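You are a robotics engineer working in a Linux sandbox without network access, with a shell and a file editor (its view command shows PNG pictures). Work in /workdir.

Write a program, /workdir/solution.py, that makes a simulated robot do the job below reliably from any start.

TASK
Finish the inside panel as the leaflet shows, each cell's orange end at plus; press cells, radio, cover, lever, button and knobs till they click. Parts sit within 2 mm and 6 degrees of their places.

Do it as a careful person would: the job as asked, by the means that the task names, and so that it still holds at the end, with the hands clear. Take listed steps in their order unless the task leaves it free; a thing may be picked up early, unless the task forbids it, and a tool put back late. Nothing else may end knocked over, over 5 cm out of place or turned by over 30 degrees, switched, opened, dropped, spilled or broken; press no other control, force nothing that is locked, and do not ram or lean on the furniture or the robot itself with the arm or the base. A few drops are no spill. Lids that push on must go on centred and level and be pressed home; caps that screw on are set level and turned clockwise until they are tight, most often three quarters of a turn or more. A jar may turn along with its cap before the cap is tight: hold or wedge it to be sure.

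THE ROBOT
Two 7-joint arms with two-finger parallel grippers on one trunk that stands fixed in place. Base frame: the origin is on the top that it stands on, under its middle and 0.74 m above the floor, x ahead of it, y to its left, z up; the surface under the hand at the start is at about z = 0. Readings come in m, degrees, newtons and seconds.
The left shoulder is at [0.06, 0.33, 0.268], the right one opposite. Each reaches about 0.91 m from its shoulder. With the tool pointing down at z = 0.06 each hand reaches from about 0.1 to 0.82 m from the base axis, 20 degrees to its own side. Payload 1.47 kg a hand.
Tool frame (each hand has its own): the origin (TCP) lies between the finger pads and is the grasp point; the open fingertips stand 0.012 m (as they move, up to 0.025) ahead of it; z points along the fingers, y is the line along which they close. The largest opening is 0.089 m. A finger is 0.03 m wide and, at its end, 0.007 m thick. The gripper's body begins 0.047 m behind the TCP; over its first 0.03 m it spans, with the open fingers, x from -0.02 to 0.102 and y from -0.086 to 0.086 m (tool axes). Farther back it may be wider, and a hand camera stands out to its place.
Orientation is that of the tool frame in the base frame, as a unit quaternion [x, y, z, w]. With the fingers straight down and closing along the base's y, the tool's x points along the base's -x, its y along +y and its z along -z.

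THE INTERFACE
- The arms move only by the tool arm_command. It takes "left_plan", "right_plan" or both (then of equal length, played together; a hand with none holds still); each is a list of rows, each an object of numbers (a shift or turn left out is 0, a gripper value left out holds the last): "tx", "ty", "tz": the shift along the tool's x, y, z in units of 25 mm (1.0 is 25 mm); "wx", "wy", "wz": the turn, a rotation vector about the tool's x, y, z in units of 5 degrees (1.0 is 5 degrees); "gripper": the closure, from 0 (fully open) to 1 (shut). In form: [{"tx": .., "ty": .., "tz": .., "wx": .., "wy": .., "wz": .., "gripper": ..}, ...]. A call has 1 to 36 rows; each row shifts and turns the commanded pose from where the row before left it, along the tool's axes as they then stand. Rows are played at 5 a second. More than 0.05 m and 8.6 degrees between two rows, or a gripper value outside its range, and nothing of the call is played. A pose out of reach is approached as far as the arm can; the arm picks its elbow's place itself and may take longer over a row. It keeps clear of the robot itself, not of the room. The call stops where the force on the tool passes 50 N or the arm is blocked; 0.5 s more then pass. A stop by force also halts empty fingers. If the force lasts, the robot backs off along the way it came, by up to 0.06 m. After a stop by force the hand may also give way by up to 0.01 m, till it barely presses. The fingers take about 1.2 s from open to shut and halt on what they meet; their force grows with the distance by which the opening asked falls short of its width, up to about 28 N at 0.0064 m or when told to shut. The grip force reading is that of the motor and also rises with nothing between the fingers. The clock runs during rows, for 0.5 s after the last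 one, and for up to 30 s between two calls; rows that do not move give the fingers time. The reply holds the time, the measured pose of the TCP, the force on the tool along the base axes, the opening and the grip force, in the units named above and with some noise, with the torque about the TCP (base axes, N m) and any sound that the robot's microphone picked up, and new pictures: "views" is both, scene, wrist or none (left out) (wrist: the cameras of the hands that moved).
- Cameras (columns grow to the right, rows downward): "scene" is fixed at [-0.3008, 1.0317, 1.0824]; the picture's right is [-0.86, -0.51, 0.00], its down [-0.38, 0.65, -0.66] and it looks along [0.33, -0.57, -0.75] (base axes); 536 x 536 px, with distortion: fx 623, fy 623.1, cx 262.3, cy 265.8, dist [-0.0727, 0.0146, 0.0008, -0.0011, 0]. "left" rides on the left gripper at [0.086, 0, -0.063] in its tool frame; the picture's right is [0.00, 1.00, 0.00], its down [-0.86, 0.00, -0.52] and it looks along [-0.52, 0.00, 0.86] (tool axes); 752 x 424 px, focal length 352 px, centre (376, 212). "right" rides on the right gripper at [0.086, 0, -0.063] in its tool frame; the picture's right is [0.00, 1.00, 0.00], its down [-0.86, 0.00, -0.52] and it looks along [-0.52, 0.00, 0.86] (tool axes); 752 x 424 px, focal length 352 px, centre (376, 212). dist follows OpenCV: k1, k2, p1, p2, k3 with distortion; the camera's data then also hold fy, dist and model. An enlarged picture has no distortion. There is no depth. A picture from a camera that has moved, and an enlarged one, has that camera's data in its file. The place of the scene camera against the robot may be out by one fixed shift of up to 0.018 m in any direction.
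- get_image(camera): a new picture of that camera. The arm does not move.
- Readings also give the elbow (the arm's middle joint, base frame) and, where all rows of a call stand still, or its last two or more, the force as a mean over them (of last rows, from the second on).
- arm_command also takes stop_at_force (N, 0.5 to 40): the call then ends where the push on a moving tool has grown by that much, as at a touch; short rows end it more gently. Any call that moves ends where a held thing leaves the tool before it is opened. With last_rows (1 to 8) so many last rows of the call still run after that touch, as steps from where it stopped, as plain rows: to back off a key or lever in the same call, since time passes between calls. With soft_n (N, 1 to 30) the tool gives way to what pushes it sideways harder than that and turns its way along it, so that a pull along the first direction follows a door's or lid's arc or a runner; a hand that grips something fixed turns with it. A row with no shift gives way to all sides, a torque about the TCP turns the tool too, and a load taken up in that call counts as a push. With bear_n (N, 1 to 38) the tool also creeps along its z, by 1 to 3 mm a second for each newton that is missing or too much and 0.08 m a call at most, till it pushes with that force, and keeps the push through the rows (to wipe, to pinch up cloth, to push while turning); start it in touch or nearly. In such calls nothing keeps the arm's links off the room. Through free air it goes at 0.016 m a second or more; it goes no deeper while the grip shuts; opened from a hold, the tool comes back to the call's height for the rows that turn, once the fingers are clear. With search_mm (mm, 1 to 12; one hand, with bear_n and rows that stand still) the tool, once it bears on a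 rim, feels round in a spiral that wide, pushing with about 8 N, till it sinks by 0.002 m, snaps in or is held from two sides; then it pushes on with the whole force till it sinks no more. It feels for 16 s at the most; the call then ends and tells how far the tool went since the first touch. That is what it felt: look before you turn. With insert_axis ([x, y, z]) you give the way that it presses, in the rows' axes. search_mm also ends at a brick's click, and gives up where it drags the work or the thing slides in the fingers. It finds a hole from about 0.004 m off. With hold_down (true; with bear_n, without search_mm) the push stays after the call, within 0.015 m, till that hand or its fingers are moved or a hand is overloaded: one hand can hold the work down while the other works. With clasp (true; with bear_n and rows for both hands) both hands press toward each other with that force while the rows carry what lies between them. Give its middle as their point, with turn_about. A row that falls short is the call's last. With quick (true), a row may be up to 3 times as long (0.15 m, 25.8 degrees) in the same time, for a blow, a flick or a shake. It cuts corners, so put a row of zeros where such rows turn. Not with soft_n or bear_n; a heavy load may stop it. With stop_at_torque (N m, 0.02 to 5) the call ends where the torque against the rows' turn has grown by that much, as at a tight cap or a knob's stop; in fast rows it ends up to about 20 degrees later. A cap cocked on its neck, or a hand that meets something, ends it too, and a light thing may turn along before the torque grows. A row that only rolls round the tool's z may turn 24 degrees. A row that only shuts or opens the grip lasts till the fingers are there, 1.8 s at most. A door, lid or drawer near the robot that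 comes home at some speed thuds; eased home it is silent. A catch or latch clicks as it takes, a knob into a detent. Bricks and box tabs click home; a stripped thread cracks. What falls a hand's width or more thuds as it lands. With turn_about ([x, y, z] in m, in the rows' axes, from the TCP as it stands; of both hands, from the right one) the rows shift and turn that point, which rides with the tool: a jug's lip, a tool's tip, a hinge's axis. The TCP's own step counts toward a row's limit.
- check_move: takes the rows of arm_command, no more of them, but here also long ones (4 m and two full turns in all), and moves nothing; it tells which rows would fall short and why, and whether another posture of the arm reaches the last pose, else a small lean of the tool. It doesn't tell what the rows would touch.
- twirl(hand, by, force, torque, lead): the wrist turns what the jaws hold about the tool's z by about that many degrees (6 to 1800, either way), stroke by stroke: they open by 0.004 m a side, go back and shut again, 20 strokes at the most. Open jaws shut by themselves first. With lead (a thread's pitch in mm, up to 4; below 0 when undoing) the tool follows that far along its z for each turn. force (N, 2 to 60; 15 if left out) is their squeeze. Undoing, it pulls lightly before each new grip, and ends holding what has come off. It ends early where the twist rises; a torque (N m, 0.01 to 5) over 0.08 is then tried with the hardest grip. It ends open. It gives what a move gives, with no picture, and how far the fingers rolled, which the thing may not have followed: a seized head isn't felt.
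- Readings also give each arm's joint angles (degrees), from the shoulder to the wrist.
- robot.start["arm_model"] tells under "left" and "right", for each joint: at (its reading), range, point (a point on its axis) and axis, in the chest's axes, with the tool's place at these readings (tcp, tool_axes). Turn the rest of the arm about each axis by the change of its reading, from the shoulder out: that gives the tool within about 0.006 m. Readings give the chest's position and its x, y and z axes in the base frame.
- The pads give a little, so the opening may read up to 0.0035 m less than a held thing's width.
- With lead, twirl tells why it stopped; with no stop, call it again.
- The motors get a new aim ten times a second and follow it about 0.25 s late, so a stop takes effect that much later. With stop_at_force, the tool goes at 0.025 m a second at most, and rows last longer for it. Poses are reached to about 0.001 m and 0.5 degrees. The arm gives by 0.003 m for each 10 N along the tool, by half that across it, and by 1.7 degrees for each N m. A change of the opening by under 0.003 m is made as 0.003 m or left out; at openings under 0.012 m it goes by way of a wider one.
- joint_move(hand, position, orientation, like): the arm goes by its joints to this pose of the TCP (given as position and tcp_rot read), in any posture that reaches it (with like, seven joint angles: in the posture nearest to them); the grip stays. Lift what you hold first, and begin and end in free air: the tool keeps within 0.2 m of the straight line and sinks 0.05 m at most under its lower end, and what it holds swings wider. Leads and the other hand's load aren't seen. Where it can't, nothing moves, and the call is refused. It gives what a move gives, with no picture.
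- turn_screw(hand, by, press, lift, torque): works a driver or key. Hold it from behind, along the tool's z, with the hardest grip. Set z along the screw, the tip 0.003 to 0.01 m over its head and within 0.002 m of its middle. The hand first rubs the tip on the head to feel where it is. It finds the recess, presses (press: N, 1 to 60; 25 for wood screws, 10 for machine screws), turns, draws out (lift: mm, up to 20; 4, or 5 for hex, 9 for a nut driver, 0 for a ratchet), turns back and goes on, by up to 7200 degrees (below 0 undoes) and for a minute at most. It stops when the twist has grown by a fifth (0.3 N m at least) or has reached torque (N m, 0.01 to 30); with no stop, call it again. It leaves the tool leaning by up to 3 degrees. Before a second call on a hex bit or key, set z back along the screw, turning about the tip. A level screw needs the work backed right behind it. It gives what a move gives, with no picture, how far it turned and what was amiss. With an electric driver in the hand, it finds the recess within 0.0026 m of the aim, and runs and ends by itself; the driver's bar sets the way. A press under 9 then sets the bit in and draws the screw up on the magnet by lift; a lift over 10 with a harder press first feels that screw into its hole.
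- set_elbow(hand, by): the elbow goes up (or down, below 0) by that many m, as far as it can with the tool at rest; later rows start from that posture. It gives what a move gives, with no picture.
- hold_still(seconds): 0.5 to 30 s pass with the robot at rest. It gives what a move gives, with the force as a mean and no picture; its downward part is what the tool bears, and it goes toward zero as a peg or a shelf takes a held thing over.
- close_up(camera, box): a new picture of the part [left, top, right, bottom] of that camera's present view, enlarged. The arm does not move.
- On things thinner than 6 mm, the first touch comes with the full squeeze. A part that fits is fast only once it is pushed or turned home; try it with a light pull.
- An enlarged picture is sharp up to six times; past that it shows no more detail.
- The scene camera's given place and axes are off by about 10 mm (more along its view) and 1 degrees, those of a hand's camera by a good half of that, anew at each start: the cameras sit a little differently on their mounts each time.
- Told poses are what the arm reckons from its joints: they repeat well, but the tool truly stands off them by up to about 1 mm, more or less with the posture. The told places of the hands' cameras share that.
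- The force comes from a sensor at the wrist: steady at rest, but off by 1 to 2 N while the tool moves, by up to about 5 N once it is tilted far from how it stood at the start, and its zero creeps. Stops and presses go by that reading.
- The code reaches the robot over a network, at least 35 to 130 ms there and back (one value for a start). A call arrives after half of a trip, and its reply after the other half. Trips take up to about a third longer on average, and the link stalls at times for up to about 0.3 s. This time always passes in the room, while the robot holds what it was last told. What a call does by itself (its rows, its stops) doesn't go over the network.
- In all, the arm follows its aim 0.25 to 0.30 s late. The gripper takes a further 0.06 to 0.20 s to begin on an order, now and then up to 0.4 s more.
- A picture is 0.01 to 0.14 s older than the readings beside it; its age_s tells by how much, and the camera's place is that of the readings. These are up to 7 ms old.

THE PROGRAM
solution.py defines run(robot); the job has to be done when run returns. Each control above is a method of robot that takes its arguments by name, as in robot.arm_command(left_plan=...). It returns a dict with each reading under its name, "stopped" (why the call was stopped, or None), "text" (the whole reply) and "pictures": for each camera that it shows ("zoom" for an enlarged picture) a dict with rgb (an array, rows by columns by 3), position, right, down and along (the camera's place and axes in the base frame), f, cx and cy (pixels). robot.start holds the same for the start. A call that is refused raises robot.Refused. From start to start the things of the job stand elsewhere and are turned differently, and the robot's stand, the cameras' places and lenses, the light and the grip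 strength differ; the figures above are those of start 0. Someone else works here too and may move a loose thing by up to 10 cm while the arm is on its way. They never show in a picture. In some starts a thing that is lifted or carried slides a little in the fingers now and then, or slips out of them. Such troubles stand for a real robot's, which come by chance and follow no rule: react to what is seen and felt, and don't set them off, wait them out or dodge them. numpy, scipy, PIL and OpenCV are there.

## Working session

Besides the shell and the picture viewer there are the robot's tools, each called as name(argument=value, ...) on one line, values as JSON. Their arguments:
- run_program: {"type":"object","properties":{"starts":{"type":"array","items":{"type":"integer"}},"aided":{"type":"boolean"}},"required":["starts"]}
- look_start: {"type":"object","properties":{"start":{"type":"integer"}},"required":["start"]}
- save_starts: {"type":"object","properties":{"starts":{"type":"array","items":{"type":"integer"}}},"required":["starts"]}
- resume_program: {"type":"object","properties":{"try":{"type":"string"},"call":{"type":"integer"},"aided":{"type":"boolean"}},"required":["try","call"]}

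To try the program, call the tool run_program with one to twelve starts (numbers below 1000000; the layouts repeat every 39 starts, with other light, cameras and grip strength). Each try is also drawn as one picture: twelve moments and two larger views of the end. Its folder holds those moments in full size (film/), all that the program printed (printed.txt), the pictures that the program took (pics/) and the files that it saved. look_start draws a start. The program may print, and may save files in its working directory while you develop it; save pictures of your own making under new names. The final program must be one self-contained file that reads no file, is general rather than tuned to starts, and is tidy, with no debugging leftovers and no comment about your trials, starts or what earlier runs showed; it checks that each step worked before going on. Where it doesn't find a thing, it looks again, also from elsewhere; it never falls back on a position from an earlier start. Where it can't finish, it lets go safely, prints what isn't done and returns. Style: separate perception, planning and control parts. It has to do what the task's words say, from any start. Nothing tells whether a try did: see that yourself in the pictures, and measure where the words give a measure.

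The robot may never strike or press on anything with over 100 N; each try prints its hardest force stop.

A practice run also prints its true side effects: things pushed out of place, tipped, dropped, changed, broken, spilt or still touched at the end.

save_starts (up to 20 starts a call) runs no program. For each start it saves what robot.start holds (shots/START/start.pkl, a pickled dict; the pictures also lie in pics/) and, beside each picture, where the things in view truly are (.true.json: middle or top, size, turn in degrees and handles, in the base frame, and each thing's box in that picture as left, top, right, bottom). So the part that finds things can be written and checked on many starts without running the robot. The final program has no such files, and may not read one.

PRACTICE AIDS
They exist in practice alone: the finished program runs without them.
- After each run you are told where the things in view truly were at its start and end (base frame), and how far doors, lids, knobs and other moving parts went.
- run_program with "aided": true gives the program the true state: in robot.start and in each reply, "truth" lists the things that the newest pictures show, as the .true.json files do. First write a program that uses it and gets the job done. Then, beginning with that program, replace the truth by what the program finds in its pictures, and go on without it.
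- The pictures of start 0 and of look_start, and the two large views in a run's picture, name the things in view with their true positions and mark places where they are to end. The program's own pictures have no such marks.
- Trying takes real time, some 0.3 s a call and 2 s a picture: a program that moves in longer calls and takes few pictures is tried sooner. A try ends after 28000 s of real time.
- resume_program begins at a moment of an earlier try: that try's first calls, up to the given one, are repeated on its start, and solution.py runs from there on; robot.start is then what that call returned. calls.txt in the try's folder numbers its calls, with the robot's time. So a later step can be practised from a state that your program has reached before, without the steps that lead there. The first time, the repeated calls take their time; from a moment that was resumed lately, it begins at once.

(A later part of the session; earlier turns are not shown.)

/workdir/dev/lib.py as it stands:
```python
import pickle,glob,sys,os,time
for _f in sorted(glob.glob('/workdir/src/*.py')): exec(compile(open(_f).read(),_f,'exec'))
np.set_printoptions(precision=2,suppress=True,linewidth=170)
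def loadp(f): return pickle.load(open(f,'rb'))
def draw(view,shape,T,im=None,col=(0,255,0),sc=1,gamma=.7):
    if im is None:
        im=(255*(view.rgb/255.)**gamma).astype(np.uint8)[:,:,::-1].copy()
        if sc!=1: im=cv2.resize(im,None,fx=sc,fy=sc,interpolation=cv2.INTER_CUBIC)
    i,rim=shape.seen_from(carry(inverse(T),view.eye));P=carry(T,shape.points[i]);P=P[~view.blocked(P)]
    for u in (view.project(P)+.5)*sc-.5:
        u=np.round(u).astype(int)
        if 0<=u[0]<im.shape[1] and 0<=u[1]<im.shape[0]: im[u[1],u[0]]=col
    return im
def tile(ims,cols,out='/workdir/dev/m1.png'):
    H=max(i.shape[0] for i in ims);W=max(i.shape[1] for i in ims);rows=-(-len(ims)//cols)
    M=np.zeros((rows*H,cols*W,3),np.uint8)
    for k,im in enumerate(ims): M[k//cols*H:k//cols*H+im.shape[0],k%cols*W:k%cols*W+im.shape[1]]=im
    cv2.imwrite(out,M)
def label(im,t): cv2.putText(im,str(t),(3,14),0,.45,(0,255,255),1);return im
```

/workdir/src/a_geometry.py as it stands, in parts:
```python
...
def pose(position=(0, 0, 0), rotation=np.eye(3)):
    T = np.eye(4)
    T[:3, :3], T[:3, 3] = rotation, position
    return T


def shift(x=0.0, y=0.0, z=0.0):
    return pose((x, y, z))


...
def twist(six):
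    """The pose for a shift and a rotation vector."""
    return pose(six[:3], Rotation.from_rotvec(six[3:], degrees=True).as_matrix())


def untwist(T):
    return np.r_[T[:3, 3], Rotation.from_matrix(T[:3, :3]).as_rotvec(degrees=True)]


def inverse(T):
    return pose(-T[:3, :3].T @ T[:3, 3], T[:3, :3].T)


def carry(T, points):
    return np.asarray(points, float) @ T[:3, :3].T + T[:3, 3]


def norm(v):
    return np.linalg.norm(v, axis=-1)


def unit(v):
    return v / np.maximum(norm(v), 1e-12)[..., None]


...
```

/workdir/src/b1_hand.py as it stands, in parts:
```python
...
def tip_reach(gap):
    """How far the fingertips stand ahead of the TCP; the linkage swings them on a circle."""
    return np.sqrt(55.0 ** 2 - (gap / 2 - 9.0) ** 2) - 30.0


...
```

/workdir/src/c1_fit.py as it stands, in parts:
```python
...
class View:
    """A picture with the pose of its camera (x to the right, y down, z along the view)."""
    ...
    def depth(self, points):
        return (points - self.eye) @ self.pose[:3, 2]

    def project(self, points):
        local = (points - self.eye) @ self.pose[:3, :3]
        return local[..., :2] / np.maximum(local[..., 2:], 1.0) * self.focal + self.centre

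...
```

View /workdir/dev/m1.png

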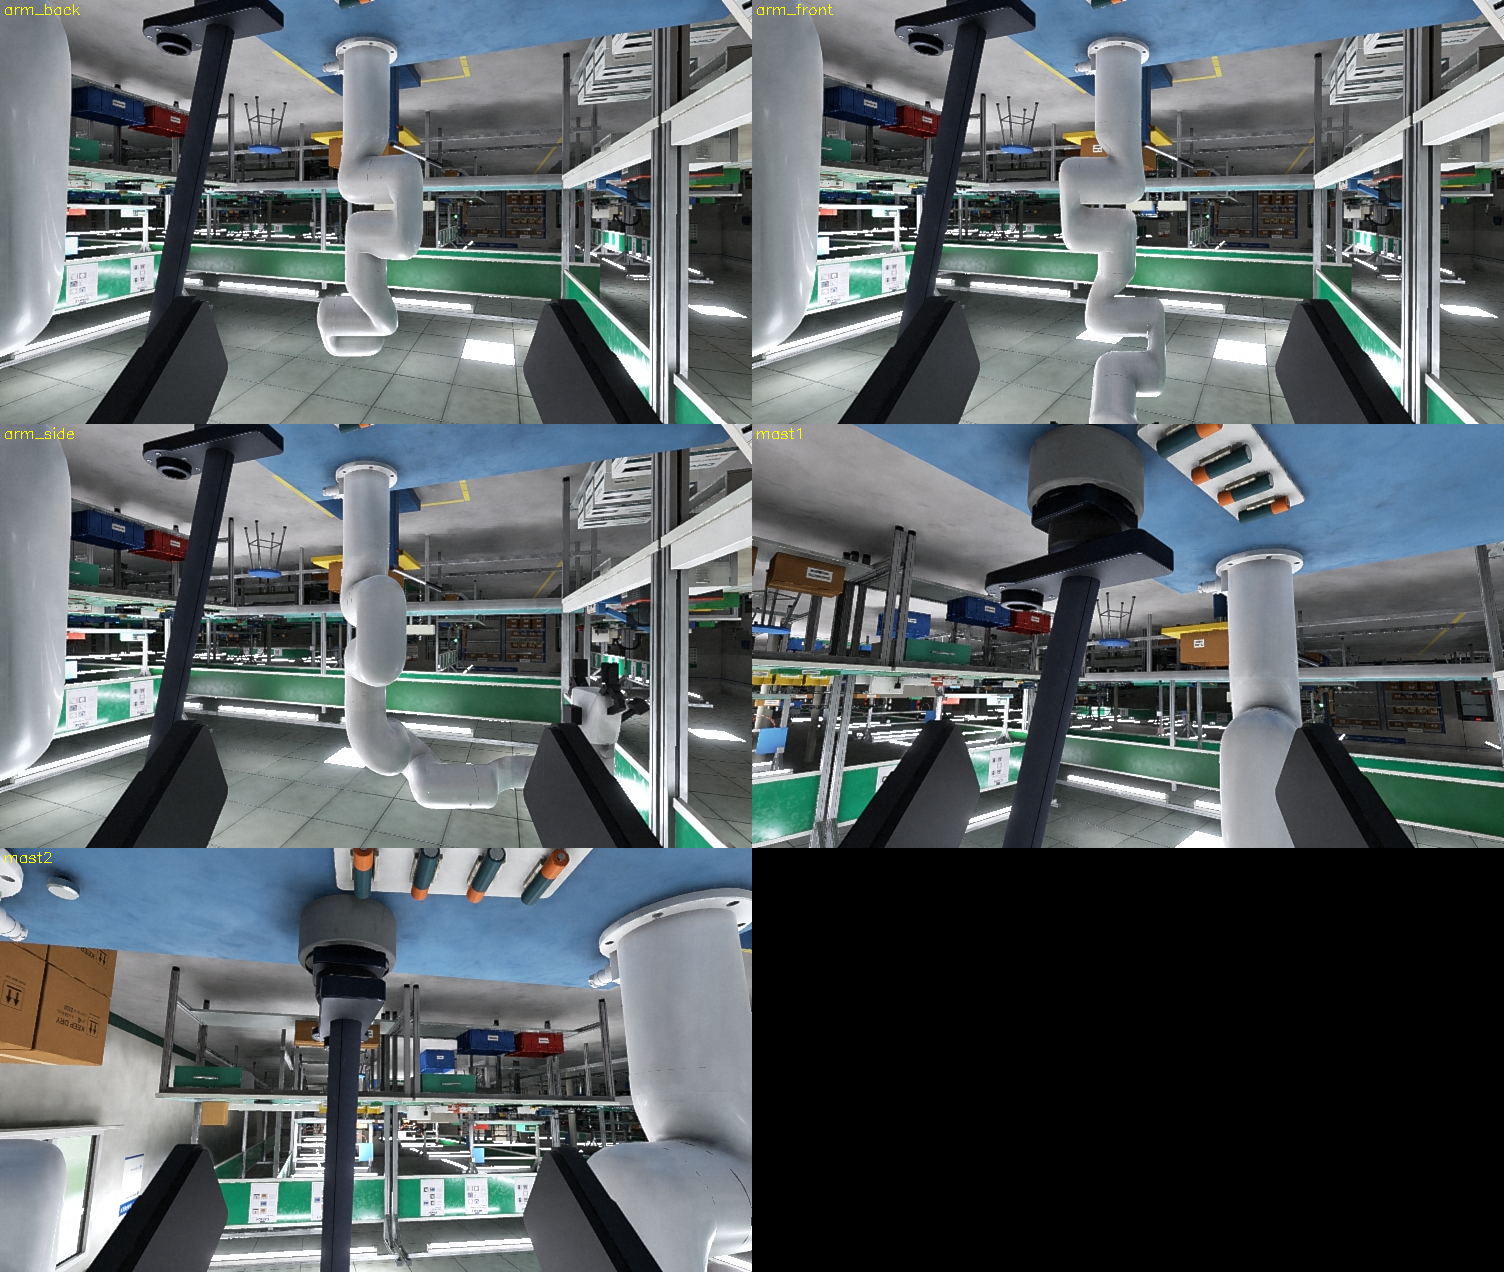

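```bash
cd /workdir; cat > src/b3_arm.py <<'EOF'
# ======================================================================================
# Models: the arms
# ======================================================================================

FOLDED = np.array([0, 0, 0, 180, 0, 0, 0.0])

# Chains of balls (x, y, z, radius) round each link of the folded arm, measured from its foot.
LINK_CHAINS = [
    [[(0, 0, 20, 48), (0, 0, 140, 48)], [(-50, 0, 35, 30), (-70, 0, 35, 28)]],
    [[(0, 0, 170, 48), (0, 0, 268, 50), (0, 45, 268, 48)]],
    [[(0, 70, 268, 50), (0, 70, 385, 50), (0, 0, 385, 48)]],
    [[(0, 0, 420, 44), (0, 0, 480, 44), (52, 25, 561, 46), (52, -20, 561, 44)]],
    [[(52, -52, 561, 45), (125, -52, 500, 42), (130, -52, 420, 42), (130, 0, 420, 42)]],
    [[(130, 0, 385, 41), (130, 0, 310, 41), (130, 25, 218, 40)]],
    [[(130, -20, 218, 38), (206, -15, 215, 42), (206, 0, 150, 42)]],
]
# The same for the hand, in the tool frame.
HAND_CHAINS = [
    [(0, 0, -140, 42), (2, 0, -85, 40)], [(2, -35, -72, 32), (2, 35, -72, 32)], [(-42, 0, -103, 28)],
    [(45, 0, -112, 22), (92, 0, -82, 29)],
]


def ball_chain(stations, pitch=24.0):
    stations = np.array(stations, float)
    runs = [np.linspace(a, b, int(norm(b[:3] - a[:3]) / pitch) + 2)[1:] for a, b in zip(stations, stations[1:])]
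    return np.concatenate([stations[:1], *runs])


def hand_balls(gap):
    """Balls (x, y, z, radius) that cover the hand, in the tool frame."""
    out, tip = gap / 2, tip_reach(gap)
    fingers = [(x, side * (out + y), z, radius) for side in (1, -1) for x, y, z, radius in (
        (8, 4, tip - 8, 12), (-8, 4, tip - 8, 12), (0, 6, tip - 26, 19), (0, 12, tip - 48, 21), (0, 22, -62, 24))]
    return np.concatenate([ball_chain(chain) for chain in HAND_CHAINS] + [fingers])


class Arm:
    """Forward and inverse kinematics for many postures at once."""

    def __init__(self, model, chest):
        self.limits = np.array(model['range'], float)
        self.zero = np.array(model['at'], float)
        self.points = carry(chest, np.array(model['point']) * 1000)
        self.axes = unit(np.array(model['axis']) @ chest[:3, :3].T)
        axes = Rotation.from_matrix(np.array(model['tool_axes']).T).as_matrix()
        self.tool_at_zero = chest @ pose(np.array(model['tcp']) * 1000, axes)
        self.foot = self.points[0] * [1, 1, 0]
        self.sense = np.sign(self.axes[0, 2])
        unfold = [inverse(link) @ shift(*self.foot) for link in self.links(FOLDED[None])[0]]
        chains = [(k, ball_chain(chain)) for k, link in enumerate(LINK_CHAINS) for chain in link]
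        self.link_of = np.concatenate([[k] * len(balls) for k, balls in chains])
        self.centres = np.concatenate([carry(unfold[k], balls[:, :3]) for k, balls in chains])
        self.radii = np.concatenate([balls[:, 3] for _, balls in chains])

    def links(self, postures):
        """How each link (the foot first) has moved from the reference posture: (n, 8, 4, 4)."""
        angles = np.radians(postures - self.zero)
        links = np.tile(np.eye(4), (len(postures), 8, 1, 1))
        for k, (axis, point) in enumerate(zip(self.axes, self.points)):
            cross = np.cross(np.eye(3), axis)
            sin, cos = np.sin(angles[:, k, None, None]), np.cos(angles[:, k, None, None])
            joint = links[:, k + 1]
            joint[:, :3, :3] += sin * cross + (1 - cos) * (cross @ cross)
            joint[:, :3, 3] = point - joint[:, :3, :3] @ point
            links[:, k + 1] = links[:, k] @ joint
        return links

    def tool(self, postures):
        return (self.links(np.atleast_2d(postures))[:, 7] @ self.tool_at_zero).reshape(*np.shape(postures)[:-1], 4, 4)

    def balls(self, postures, on_tool):
        """Centres (n, m, 3), radii and link numbers of the balls round the arm and of those on its tool."""
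        links = self.links(postures)
        link_of = np.r_[self.link_of, np.full(len(on_tool), 7)]
        centres = np.r_[self.centres, carry(self.tool_at_zero, on_tool[:, :3])]
        moved = links[:, link_of]
        centres = np.einsum('nmij,mj->nmi', moved[..., :3, :3], centres) + moved[..., :3, 3]
        return centres, np.r_[self.radii, on_tool[:, 3]], link_of

    def solve(self, targets, seeds, rounds=30, relax=0.3):
        """Postures near the seeds for the tool poses, relaxed toward an upright elbow, and whether they reach."""
        q = np.array(seeds, float)
        for count in range(rounds + 1):
            links = self.links(q)
            tools = links[:, 7] @ self.tool_at_zero
            spin = Rotation.from_matrix(targets[..., :3, :3] @ tools[:, :3, :3].transpose(0, 2, 1)).as_rotvec()
            error = np.c_[(targets[..., :3, 3] - tools[:, :3, 3]) / 300, spin]
            if count == rounds:
                return q, (norm(error) < 0.004) & (self.slack(q) > 3)
            axes = np.einsum('nkij,kj->nki', links[:, :7, :3, :3], self.axes)
            points = np.einsum('nkij,kj->nki', links[:, :7, :3, :3], self.points) + links[:, :7, :3, 3]
            columns = np.concatenate([np.cross(axes, tools[:, None, :3, 3] - points) / 300, axes], axis=2)
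            rows = columns.transpose(0, 2, 1)
            wish = 3 * (np.clip(q, self.limits[:, 0] + 20, self.limits[:, 1] - 20) - q) - q * [0, 0, 1, 0, 0, 0, 0]
            wish = np.radians(wish) * relax * (count < rounds - 5)
            effort = np.linalg.solve(rows @ columns + 0.002 * np.eye(6), error[..., None] - rows @ wish[..., None])
            step = np.degrees(wish + (columns @ effort)[..., 0])
            q += step * np.minimum(1, 25 / np.maximum(np.abs(step).max(axis=1, keepdims=True), 1e-9))
            q[:, ::2] = (q[:, ::2] + 180) % 360 - 180
            q[:, 1::2] = np.clip(q[:, 1::2], *self.limits[1::2].T)

    def slack(self, postures):
        """Angle left to the nearest joint limit."""
        return np.minimum(postures - self.limits[:, 0], self.limits[:, 1] - postures).min(axis=-1)
EOF
cat > dev/t_arm.py <<'EOF'
exec(open('/workdir/dev/lib.py').read())
MT={h:twist(np.r_[x[:3]*1000,np.degrees(x[3:])]) for h,x in loadp('/workdir/dev/mount0.pkl').items()}
st=loadp('shots/0/start.pkl');chest=pose(np.array(st['chest position'])*1000,np.array(st['chest axes']).T)
A={h:Arm(st['arm_model'][h],chest) for h in('left','right')}
def over(f,cam,q=None,sc=1.3):
    d=loadp(f);v=View(d['pic'],MT[cam]);h='right' if cam=='left' else 'left'
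    im=cv2.resize((255*(v.rgb/255.)**.7).astype(np.uint8)[:,:,::-1],None,fx=sc,fy=sc,interpolation=cv2.INTER_CUBIC)
    c,r,l=A[h].balls(np.array([d['last'][h+'_joint angles']]),hand_balls(d['last'][h+'_finger_gap']*1000))
    M=np.zeros(im.shape[:2],np.uint8)
    dirs=unit(np.random.default_rng(0).normal(size=(600,3)))
    for p,rr in zip(c[0],r):
        P=p+rr*dirs
        if v.depth(P).min()<20: continue
        cv2.fillConvexPoly(M,cv2.convexHull((v.project(P)*sc).astype(np.int32)),1)
    cv2.drawContours(im,cv2.findContours(M,cv2.RETR_LIST,cv2.CHAIN_APPROX_NONE)[0],-1,(0,0,255),1)
    return im
if __name__=='__main__':
    ims=[over(f'runs/009_start0/{n}.pkl','left') for n in('arm_back','arm_front','arm_side')]
    for n in ('gfront','gside'):
        d=loadp(f'runs/006_start0/{n}.pkl');cam=min(('left','right'),key=lambda h:abs(norm(np.array(d['pic']['position'])-d['last'][h+'_position'])-.1067))
        ims.append(over(f'runs/006_start0/{n}.pkl',cam))
    tile(ims,2)
    for n in range(39):
        s=loadp(f'shots/{n}/start.pkl')
        for h in('left','right'):
            T=pose(np.array(s[h+'_position'])*1000,Rotation.from_quat(s[h+'_tcp_rot']).as_matrix())
            e=untwist(inverse(T@CAMERA)@View(s['pictures'][h]).told)
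            if norm(e[:3])>.5 or norm(e[3:])>.2: print(n,h,e)
EOF
OMP_NUM_THREADS=1 python3 dev/t_arm.py
```

```text
0 left [-0.5   0.51 -0.27  0.   -0.06 -0.03]
0 right [ 0.05 -0.89  0.51 -0.04 -0.02  0.02]
1 left [-0.4   0.09 -0.53 -0.05  0.03  0.  ]
1 right [ 0.48 -0.19  0.7  -0.09  0.05  0.01]
2 right [ 0.43 -0.53  0.5  -0.05 -0.    0.04]
3 left [-0.03 -0.36 -0.57 -0.09  0.01 -0.  ]
3 right [ 0.57 -0.26  0.43 -0.05 -0.07  0.08]
4 left [-0.2  -0.03 -0.72 -0.05  0.07 -0.05]
4 right [ 0.47 -0.21  0.34 -0.04  0.05  0.03]
5 left [-0.1  -0.16 -0.65 -0.05  0.04 -0.06]
5 right [ 0.8  -0.17  0.48 -0.09  0.03 -0.04]
6 left [ 0.27  0.69 -0.17 -0.15  0.01 -0.07]
6 right [-0.4  -0.7   0.39 -0.08  0.08 -0.11]
7 left [ 0.17  0.71 -0.36 -0.02 -0.06 -0.  ]
7 right [-0.43 -0.57  0.36 -0.06 -0.01  0.01]
8 left [-0.6   0.64 -0.67 -0.1   0.06 -0.03]
8 right [ 0.   -2.85  0.27 -0.09  0.04 -0.04]
9 left [-0.53 -0.11  4.87 -0.01  0.04  0.07]
9 right [ 0.5  -0.21  0.31  0.    0.05  0.03]
10 right [ 0.2  -0.18  0.74 -0.04  0.04  0.  ]
11 left [-0.13  0.02 -0.81 -0.11 -0.03  0.06]
11 right [ 0.4  -2.11  0.6  -0.11  0.01 -0.03]
12 left [ 0.07  0.77 -0.12 -0.14  0.07  0.05]
12 right [-0.48 -0.59  0.84 -0.09  0.01  0.07]
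13 left [ 0.2   0.26 -0.43 -0.04  0.05  0.04]
13 right [-0.4   0.1   0.41 -0.05  0.08  0.11]
14 right [-0.23 -0.58  0.03 -0.11  0.15  0.05]
15 left [-0.5   0.34 -0.38 -0.15 -0.02 -0.06]
16 right [-0.18 -0.55  0.72 -0.01 -0.06 -0.03]
17 left [-0.37  0.69 -0.13 -0.08 -0.04  0.05]
17 right [ 0.03 -0.69  0.17 -0.15 -0.05  0.06]
18 left [-0.46  0.57 -0.36 -0.07  0.01 -0.07]
18 right [-0.03 -1.03  3.46 -0.09 -0.09 -0.05]
19 left [-0.13  0.32 -0.19 -0.2  -0.08 -0.01]
20 left [-0.5  -0.14 -0.55 -0.1  -0.06  0.06]
20 right [ 0.2  -0.88  0.29 -0.13 -0.03  0.01]
21 left [-0.03  0.05 -0.67 -0.09  0.12 -0.02]
21 right [ 0.4   0.08  0.63 -0.13  0.05 -0.03]
22 left [ 0.58 -0.08 -0.6   0.   -0.02  0.02]
22 right [ 0.1   0.27  0.51 -0.05  0.05  0.04]
23 right [ 0.01  0.24  0.96  0.01 -0.12 -0.06]
24 left [-0.33  0.21 -0.34 -0.11 -0.08  0.02]
24 right [ 0.17 -0.72  0.03 -0.11 -0.04  0.02]
25 left [-0.43 -0.35 -0.53 -0.04 -0.02 -0.03]
25 right [ 0.4  -0.34  0.38 -0.05  0.01 -0.08]
26 left [-0.23  0.23 -0.53 -0.    0.04  0.01]
26 right [ 0.5  -0.63  0.7  -0.02  0.04  0.05]
27 left [-0.03  0.86 -0.07 -0.03 -0.11  0.01]
27 right [-0.43 -0.33  2.56 -0.01 -0.11 -0.05]
28 left [ 0.37  0.57 -0.36 -0.09 -0.08  0.06]
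29 left [ 0.1  -0.51 -0.31 -0.1  -0.01  0.02]
29 right [ 0.2   0.08  0.6  -0.15  0.04  0.07]
30 left [ 0.27  0.52 -0.27 -0.12 -0.17  0.07]
30 right [-0.5  -0.74  0.84 -0.06 -0.19  0.02]
31 left [ 0.27  0.26 -0.43 -0.12 -0.04  0.1 ]
31 right [-0.1   0.12  1.94 -0.05  0.01  0.03]
32 left [-0.27  0.69 -0.13 -0.02  0.02 -0.04]
32 right [-0.2  -1.58  0.39  0.01 -0.   -0.05]
33 left [ 0.1  -0.14 -0.55 -0.11 -0.02 -0.01]
33 right [ 0.55 -0.6   0.22 -0.17 -0.02 -0.05]
34 left [-0.53  0.3  -0.25 -0.02 -0.02  0.16]
34 right [ 0.07 -0.74  0.26 -0.02 -0.1   0.07]
35 left [ 0.45  0.48 -0.41 -0.06  0.02  0.01]
35 right [-0.4   0.03  0.68 -0.16 -0.03  0.03]
36 right [ 0.4   0.01  0.62 -0.12 -0.07 -0.01]
37 left [-0.23  0.17 -0.48 -0.1  -0.07  0.07]
37 right [ 0.4  -0.41  0.69 -0.07 -0.   -0.03]
38 left [ 0.2   0.43 -0.33 -0.05  0.   -0.13]
```

View /workdir/dev/m1.png

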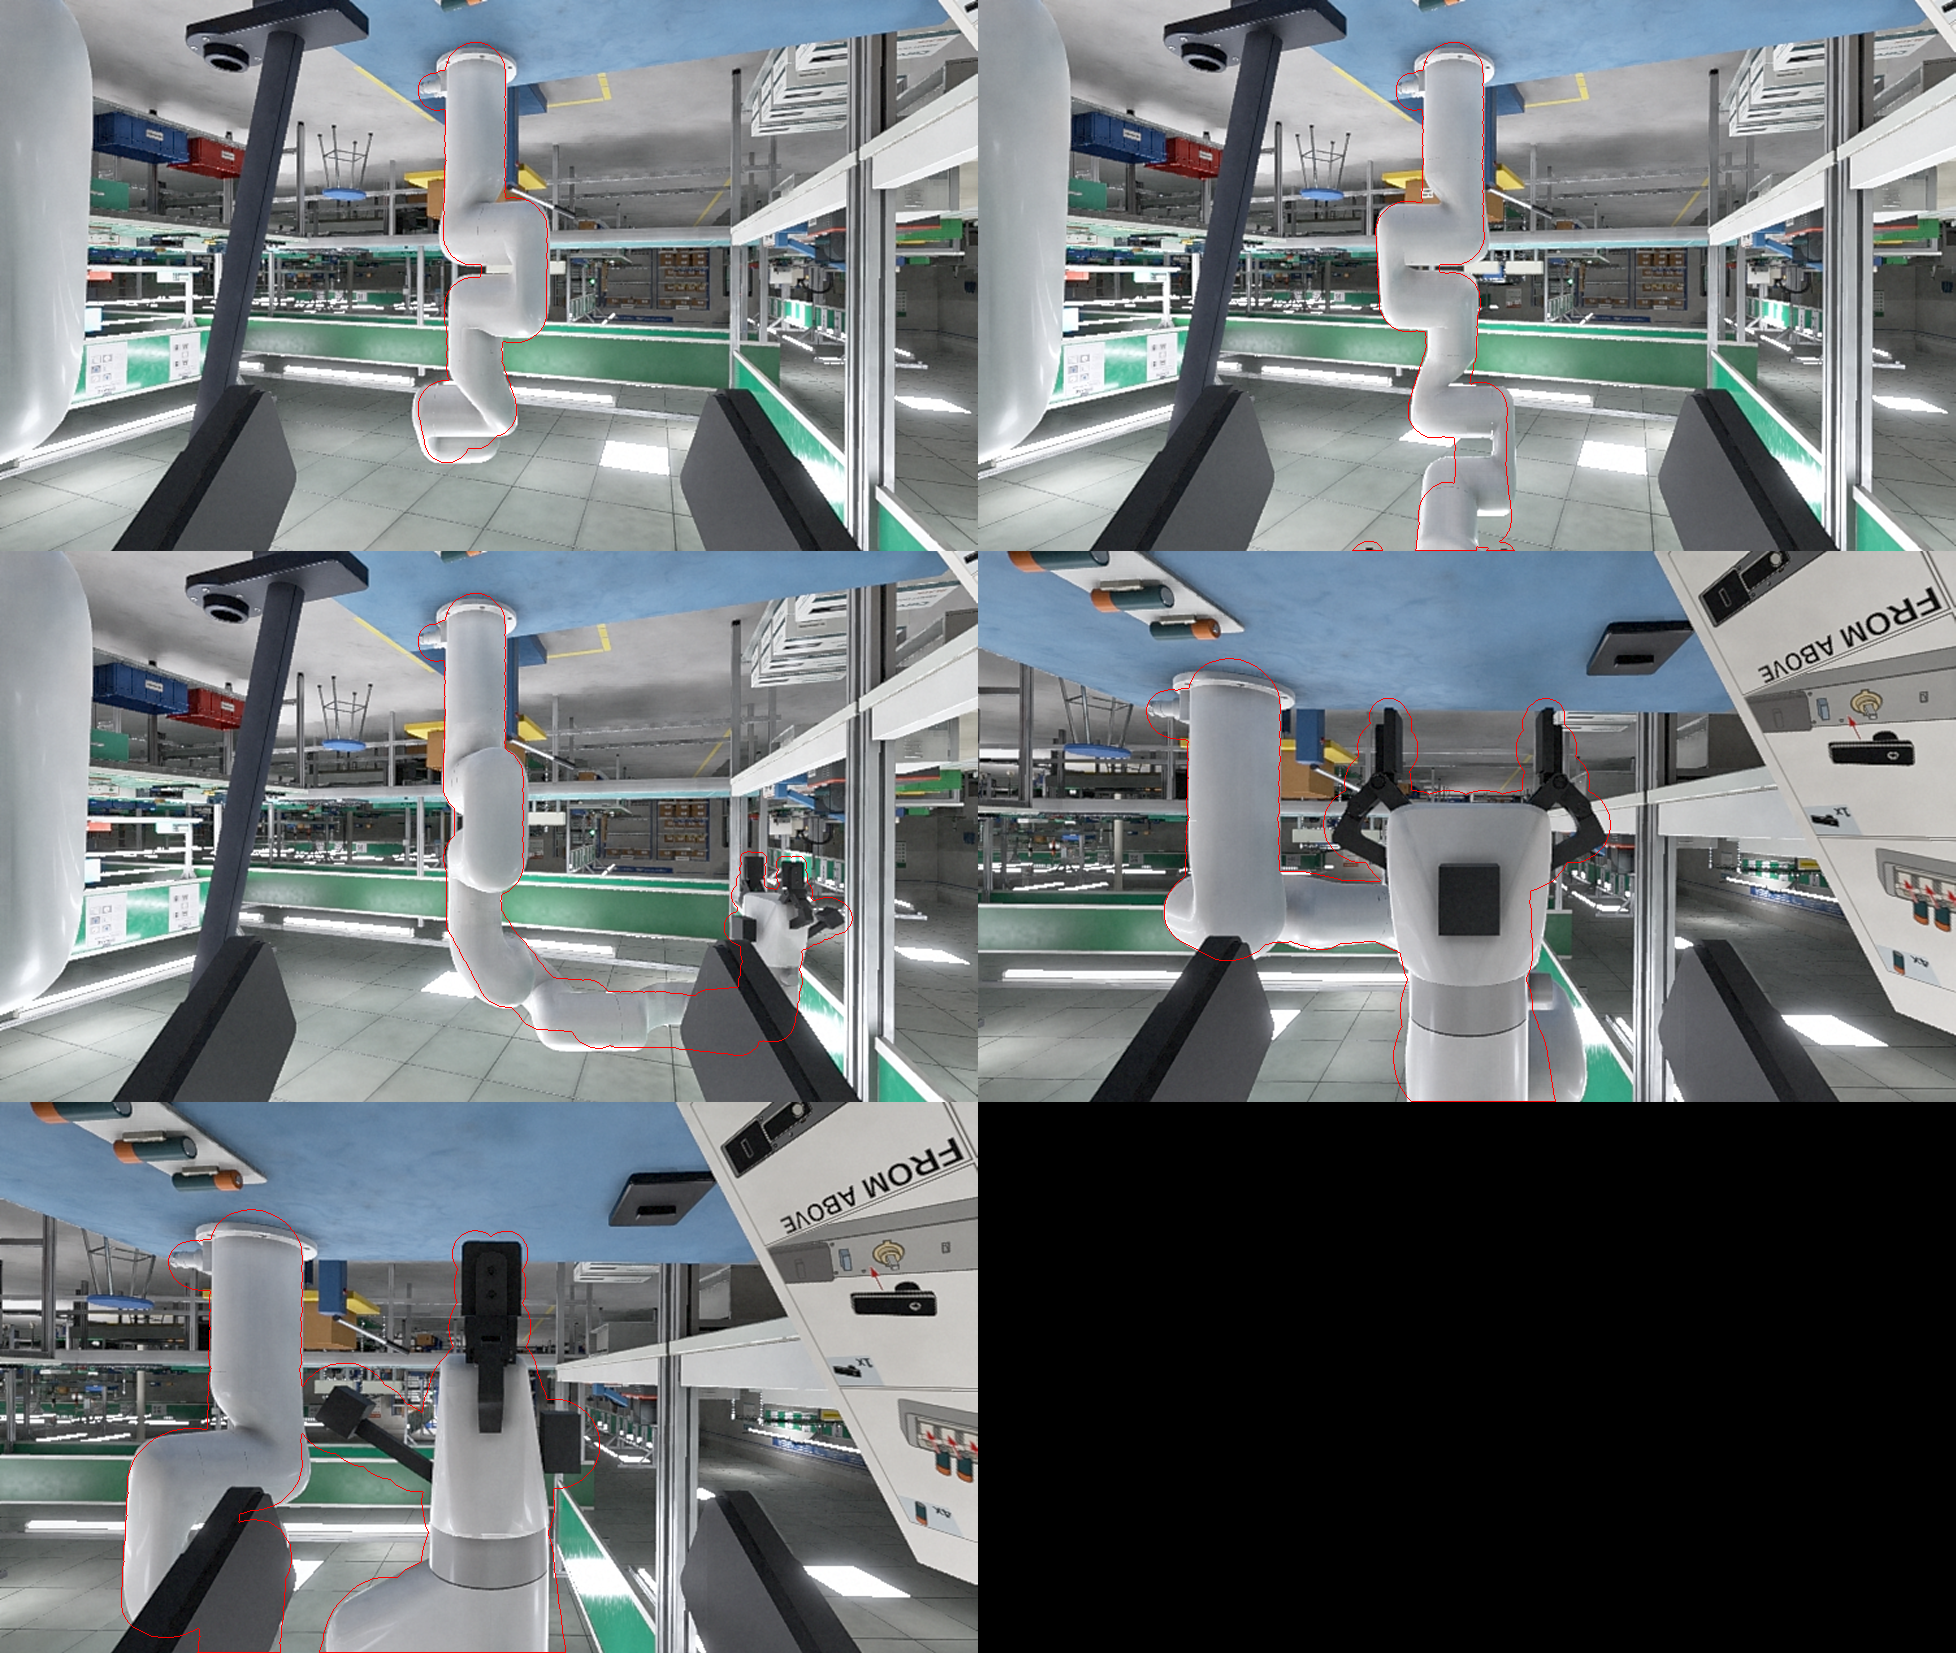

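```bash
cd /workdir; python3 - <<'EOF'
import re
s=open('src/b3_arm.py').read()
s=s.replace("[[(52, -52, 561, 45), (125, -52, 500, 42), (130, -52, 420, 42), (130, 0, 420, 42)]]","[[(52, -62, 561, 46), (130, -62, 525, 44), (130, -62, 425, 44), (130, 0, 425, 44)]]")
s=s.replace("[[(130, 0, 385, 41), (130, 0, 310, 41), (130, 25, 218, 40)]]","[[(130, 0, 385, 41), (130, 0, 310, 41), (130, -25, 218, 40)]]")
s=s.replace("[[(130, -20, 218, 38), (206, -15, 215, 42), (206, 0, 150, 42)]]","[[(130, 36, 218, 42), (206, 5, 205, 42), (206, 0, 150, 42)]]")
open('src/b3_arm.py','w').write(s)
EOF
cat > /tmp/t.py <<'EOF'
exec(open('/workdir/dev/t_arm.py').read().split("if __name__")[0])
ims=[over(f'runs/009_start0/{n}.pkl','left',sc=1) for n in('arm_front',)]
for n in ('gfront','gside'):
    d=loadp(f'runs/006_start0/{n}.pkl');cam=min(('left','right'),key=lambda h:abs(norm(np.array(d['pic']['position'])-d['last'][h+'_position'])-.1067))
    ims.append(over(f'runs/006_start0/{n}.pkl',cam,sc=1))
tile(ims,3)
for f in sorted(glob.glob('runs/00[58]_start0/*.pkl'))[::3]:
    d=loadp(f);s=d['last'];h=min(('left','right'),key=lambda h:abs(norm(np.array(d['pic']['position'])-d['last'][h+'_position'])-.1067))
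    T=pose(np.array(s[h+'_position'])*1000,Rotation.from_quat(s[h+'_tcp_rot']).as_matrix())
    v=View(d['pic'])
    print(f,h,carry(inverse(T),v.eye),untwist(inverse(A[h].tool(np.array(s[h+'_joint angles'])))@T), d['pic'].get('age_s'))
print(d['pic'].keys())
EOF
OMP_NUM_THREADS=1 python3 /tmp/t.py
```

```text
runs/005_start0/board_0.pkl left [ 86.11  -0.15 -63.43] [-0.19 -0.4  -0.22 -0.02 -0.08 -0.03] 0.108
runs/005_start0/carrier_1.pkl right [ 86.91   0.58 -62.21] [-0.14 -0.17 -0.11 -0.01  0.04  0.01] 0.114
runs/005_start0/cass_1.pkl right [ 86.28   0.25 -62.3 ] [-0.3  -0.69 -0.31  0.08 -0.07  0.08] 0.124
runs/005_start0/cell_1.pkl right [ 85.93   0.47 -62.37] [ 0.54  0.1   0.23 -0.07  0.01  0.07] 0.111
runs/005_start0/cover_1.pkl right [ 86.94  -0.08 -62.34] [-0.57 -0.52  0.18  0.02  0.07  0.02] 0.108
runs/005_start0/hous1_0.pkl right [ 85.19   1.3  -61.52] [-0.09  0.27  0.01  0.04 -0.01  0.  ] 0.108
runs/005_start0/hous2_1.pkl right [ 86.31   0.25 -62.32] [ 0.18 -0.98  0.1  -0.04  0.06  0.08] 0.115
runs/005_start0/lever_0.pkl left [ 86.28   0.13 -63.46] [-0.4   0.58 -0.52 -0.13  0.01  0.04] 0.104
runs/005_start0/radio_0.pkl left [ 86.1   -0.45 -63.45] [-0.15 -0.57 -0.2   0.11 -0.    0.02] 0.12
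runs/005_start0/red_0.pkl right [ 86.35   1.17 -61.54] [ 0.1  -0.42  0.47  0.02  0.14 -0.06] 0.131
runs/005_start0/spindle.pkl left [ 85.92  -0.63 -63.97] [ 0.43  0.02  0.3  -0.02  0.05  0.05] 0.13
runs/005_start0/thumb_2.pkl left [ 86.4   -0.16 -63.43] [-0.41 -0.34 -0.28  0.08 -0.07 -0.09] 0.109
runs/008_start0/carrier_105.pkl right [ 86.45   0.69 -62.66] [-0.08 -0.16 -0.13  0.06 -0.03  0.03] 0.109
runs/008_start0/cell_187.pkl right [ 85.91   0.09 -62.08] [ 0.25 -0.51 -0.23 -0.09  0.08  0.01] 0.106
runs/008_start0/red_-105.pkl left [ 85.56   0.12 -63.1 ] [ 0.13 -0.24  0.27 -0.05 -0.01 -0.03] 0.112
runs/008_start0/thumb_-45.pkl left [ 85.47  -0.37 -63.3 ] [-0.31 -0.09  0.45  0.11 -0.04  0.02] 0.098
dict_keys(['position', 'right', 'down', 'along', 'f', 'cx', 'cy', 'age_s', 'rgb'])
```

View /workdir/dev/m1.png

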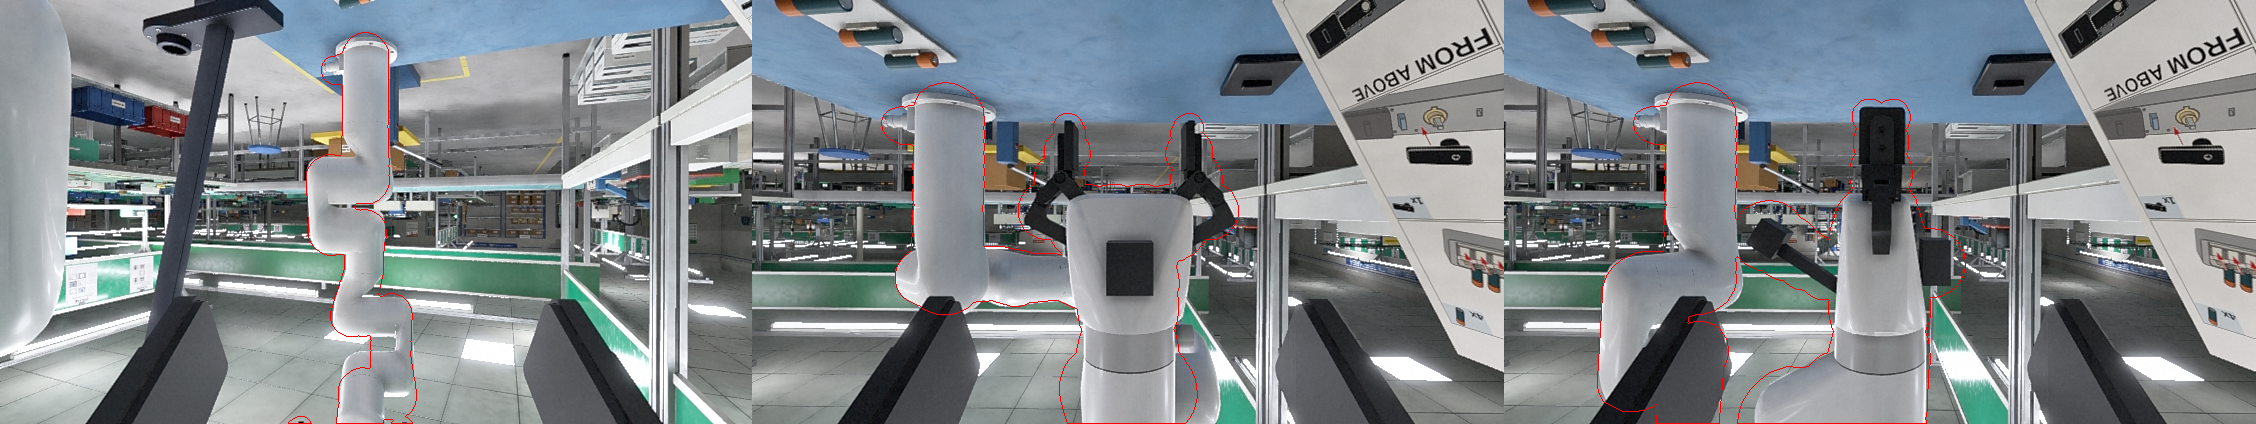

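```bash
cd /workdir; python3 - <<'EOF'
s=open('src/b3_arm.py').read()
s=s.replace("[[(130, 0, 385, 41), (130, 0, 310, 41), (130, -25, 218, 40)]]","[[(130, 0, 385, 41), (130, 0, 218, 41)]]")
s=s.replace("[[(130, 36, 218, 42), (206, 5, 205, 42), (206, 0, 150, 42)]]","[[(130, 58, 218, 42), (206, 10, 210, 42), (206, 0, 150, 42)]]")
open('src/b3_arm.py','w').write(s)
EOF
cat > /tmp/t.py <<'EOF'
exec(open('/workdir/dev/lib.py').read())
for h in('left','right'):
  R=[]
  for n in range(39):
    s=loadp(f'shots/{n}/start.pkl')
    T=pose(np.array(s[h+'_position'])*1000,Rotation.from_quat(s[h+'_tcp_rot']).as_matrix())
    chest=pose(np.array(s['chest position'])*1000,np.array(s['chest axes']).T)
    m=s['arm_model'][h]
    R.append(np.r_[n,T[:3,3],View(s['pictures'][h]).eye-(T@CAMERA)[:3,3],np.array(m['tcp'])*1000+(0,0,268)-T[:3,3], View(s['pictures'][h]).eye-(pose(np.array(m['tcp'])*1000+(0,0,268),np.array(m['tool_axes']).T)@CAMERA)[:3,3]])
  R=np.array(R);print(h);print(R[np.argsort(R[:,2])][::2])
EOF
OMP_NUM_THREADS=1 python3 /tmp/t.py; head -c 1500 runs/008_start0/calls.txt; ls runs/008_start0/pics | head; cat runs/008_start0/pics/*.json | head -c 1200
```

```text
left
[[ 30.   385.3  -70.2  333.4    0.3    0.27   0.5    0.    -0.2    0.1    0.32   0.41   0.43]
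 [ 31.   387.5  -56.5  320.3   -0.     0.27   0.5    0.1   -0.2    0.    -0.07   0.35   0.54]
 [  4.   460.3  -46.8  256.3   -0.4   -0.2    0.6    0.1   -0.1    0.2   -0.51  -0.05   0.39]
 [ 28.   462.3  -21.8  350.1    0.3    0.37   0.6    0.     0.     0.1    0.27   0.28   0.47]
 [ 23.   462.3  -12.4  347.5    0.3    0.17   0.3    0.2   -0.1    0.     0.14   0.31   0.36]
 [ 12.   390.8   32.4  292.1    0.6    0.07   0.5    0.    -0.1    0.     0.6    0.23   0.5 ]
 [ 36.   458.5   62.4  230.8   -0.1   -0.2    0.4    0.2   -0.1    0.1   -0.27  -0.05   0.33]
 [  1.   439.9  143.4  292.    -0.2   -0.4    0.5    0.1   -0.3    0.1   -0.33  -0.03   0.37]
 [ 34.   346.6  181.8  347.5    0.13  -0.53   0.37   0.    -0.2   -0.1    0.07  -0.36   0.39]
 [ 37.   387.1  253.7  299.6   -0.1   -0.23   0.5    0.1   -0.1    0.    -0.19  -0.26   0.52]
 [ 25.   364.6  285.5  361.1   -0.57  -0.43   0.27  -0.1   -0.2   -0.1   -0.51  -0.28   0.33]
 [ 35.   421.8  327.3  280.7    0.2    0.45   0.6    0.1    0.     0.1    0.06   0.4    0.44]
 [ 10.   448.   334.6  281.4   -0.1    0.3    0.3    0.3   -0.1    0.2   -0.39   0.37   0.12]
 [ 17.   370.6  390.7  328.9    0.53  -0.37   0.47   0.1    0.     0.1    0.38  -0.33   0.31]
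 [ 29.   376.2  465.   322.9   -0.6    0.1   -0.    -0.1    0.    -0.1   -0.49   0.16   0.11]
 [ 24.   424.2  482.   287.4   -0.    -0.33   0.4    0.2   -0.3   -0.1   -0.21  -0.16   0.48]
 [ 11.   376.1  518.9  302.3   -0.4   -0.13   0.7    0.1    0.     0.2   -0.49  -0.22   0.52]
 [  2.   355.5  533.1  319.9    0.    -0.3    0.4    0.1    0.     0.1   -0.1   -0.29   0.3 ]
 [ 38.   186.2  709.9  304.     0.2    0.2    0.5    0.3    0.1    0.1   -0.08   0.08   0.43]
 [ 32.    68.1  730.9  350.9    0.53  -0.27   0.47   0.5    0.     0.    -0.04  -0.37   0.38]]
right
[[  19.     69.3  -731.1   319.      0.23   -0.15   -0.23   -0.3     0.1     0.1     0.46   -0.34   -0.42]
 [  31.     68.5  -730.7   329.8     1.1    -0.1    -1.6    -0.2     0.2     0.1     1.27   -0.28   -1.74]
 [  22.     68.6  -730.2   350.3     0.5     0.1    -0.3    -0.2    -0.1     0.2     0.69    0.23   -0.51]
 [  33.     68.4  -730.    264.4    -0.4     0.55   -0.5    -0.1     0.2    -0.     -0.26    0.33   -0.44]
 [   6.    237.8  -688.8   291.7    -0.4    -0.4    -0.7     0.      0.1     0.1    -0.42   -0.5    -0.83]
 [  36.    410.2  -394.4   328.2     0.33    0.4    -0.53    0.      0.1    -0.1     0.26    0.27   -0.52]
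 [  12.    356.8  -295.7   335.8    -0.07   -0.47   -1.03   -0.1     0.     -0.2    -0.04   -0.5    -0.91]
 [   1.    409.5  -215.2   320.4     0.2     0.47   -0.7     0.     -0.1     0.1     0.23    0.66   -0.76]
 [  34.    370.8  -125.9   335.9    -0.5     0.07   -0.6     0.     -0.1     0.1    -0.55    0.07   -0.77]
 [   5.    379.1   -98.2   344.8     0.1     0.8    -0.5     0.      0.      0.1     0.07    0.79   -0.64]
 [  26.    384.5   -76.2   322.1    -0.17    0.5    -0.93    0.1    -0.1     0.     -0.27    0.61   -0.93]
 [  37.    387.7   -55.5   304.1     0.      0.4    -0.8    -0.1    -0.2     0.      0.06    0.64   -0.85]
 [  25.    460.3   -46.1   258.     -0.1     0.4    -0.5     0.     -0.2     0.2    -0.13    0.6    -0.73]
 [   2.    491.1     2.1   306.8    -0.2     0.43   -0.7    -0.2    -0.1     0.     -0.04    0.54   -0.75]
 [  29.    462.8     5.4   258.5     0.37    0.2    -0.47    0.1    -0.1     0.2     0.34    0.43   -0.59]
 [  21.    462.3    21.6   290.6     0.4     0.4    -0.5     0.1     0.      0.1     0.31    0.37   -0.59]
 [  24.    461.7    27.7   323.4    -0.6     0.17   -0.4    -0.1    -0.2     0.1    -0.49    0.31   -0.48]
 [  11.    389.9    35.5   322.5    -1.5     0.4    -1.6     0.2    -0.2     0.1    -1.69    0.62   -1.69]
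 [   7.    388.5    46.7   310.6    -0.3    -0.43   -0.6     0.2    -0.2     0.     -0.52   -0.35   -0.63]
 [   3.    454.2    89.4   276.2    -0.      0.57   -0.5    -0.1    -0.3     0.1     0.11    0.76   -0.59]]
1 1.9 s joint_move
2 6.6 s joint_move
3 8.0 s arm_command
4 8.1 s close_up
5 9.6 s arm_command
6 13.2 s joint_move
7 14.8 s arm_command
8 15.0 s close_up
9 16.7 s arm_command
10 18.6 s joint_move
11 20.4 s arm_command
12 20.5 s close_up
13 22.5 s arm_command
14 27.3 s joint_move
15 28.8 s arm_command
16 28.9 s close_up
17 30.6 s arm_command
18 32.8 s joint_move
19 34.3 s arm_command
20 34.4 s close_up
21 36.1 s arm_command
22 38.5 s joint_move
23 40.0 s arm_command
24 40.1 s close_up
25 41.6 s arm_command
26 44.5 s joint_move
27 48.4 s joint_move
28 49.9 s arm_command
29 50.0 s close_up
30 51.5 s arm_command
31 53.6 s joint_move
32 55.0 s arm_command
33 55.2 s close_up
34 57.0 s arm_command
35 58.6 s joint_move
36 60.1 s arm_command
37 60.2 s close_up
38 62.1 s arm_command
39 64.4 s joint_move
40 66.0 s arm_command
41 66.2 s close_up
42 67.8 s arm_command
43 70.2 s joint_move
44 71.7 s arm_command
45 71.8 s close_up
46 73.5 s arm_command
47 76.6 s joint_move
48 78.4 s joint_move
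49 78.5 s get_image
000_left.json
000_left.png
000_right.json
000_right.png
000_scene.json
000_scene.png
005_zoom.json
005_zoom.png
010_zoom.json
010_zoom.png
{"position": [0.292, 0.5471, 0.37], "right": [0.0, 1.0, -0.0012], "down": [0.8567, 0.0006, 0.5157], "along": [0.5157, -0.001, -0.8567], "f": 351.5, "cx": 376.0, "cy": 212.0, "age_s": 0.106}{"position": [0.3023, 0.0424, 0.3676], "right": [-0.0016, 1.0, -0.0021], "down": [0.8564, 0.0025, 0.5164], "along": [0.5164, -0.001, -0.8564], "f": 351.5, "cx": 376.0, "cy": 212.0, "age_s": 0.107}{"position": [-0.3008, 1.0317, 1.0824], "right": [-0.8618, -0.5072, 0.0], "down": [-0.3813, 0.6478, -0.6595], "along": [0.3345, -0.5684, -0.7517], "f": 623.0, "cx": 262.3, "cy": 265.8, "fy": 623.1, "dist": [-0.0727, 0.0146, 0.0008, -0.0011, 0], "model": "radial", "age_s": 0.13}{"position": [0.4077, -0.1792, 0.0512], "right": [-0.9658, -0.2593, -0.0005], "down": [-0.0499, 0.1837, 0.9818], "along": [-0.2545, 0.9481, -0.1904], "f": 1552.7, "cx": 376.0, "cy": 207.6, "age_s": 0.109}{"position": [0.1433, -0.0256, 0.0514], "right": [-0.258, 0.9661, -0.002], "down": [0.1837, 0.0511, 0.9816], "along": [0.9485, 0.253, -0.1907], "f": 1536.7, "cx": 378.2, "cy": 209.8, "age_s": 0.101}{"position": [0.278, -0.2118, 0.0457], "right": [-0.0715, 0.9974, 0.0006], "down": [0.1872, 0.0128, 0.9823], "along": [0.9797, 0.0703, 
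```

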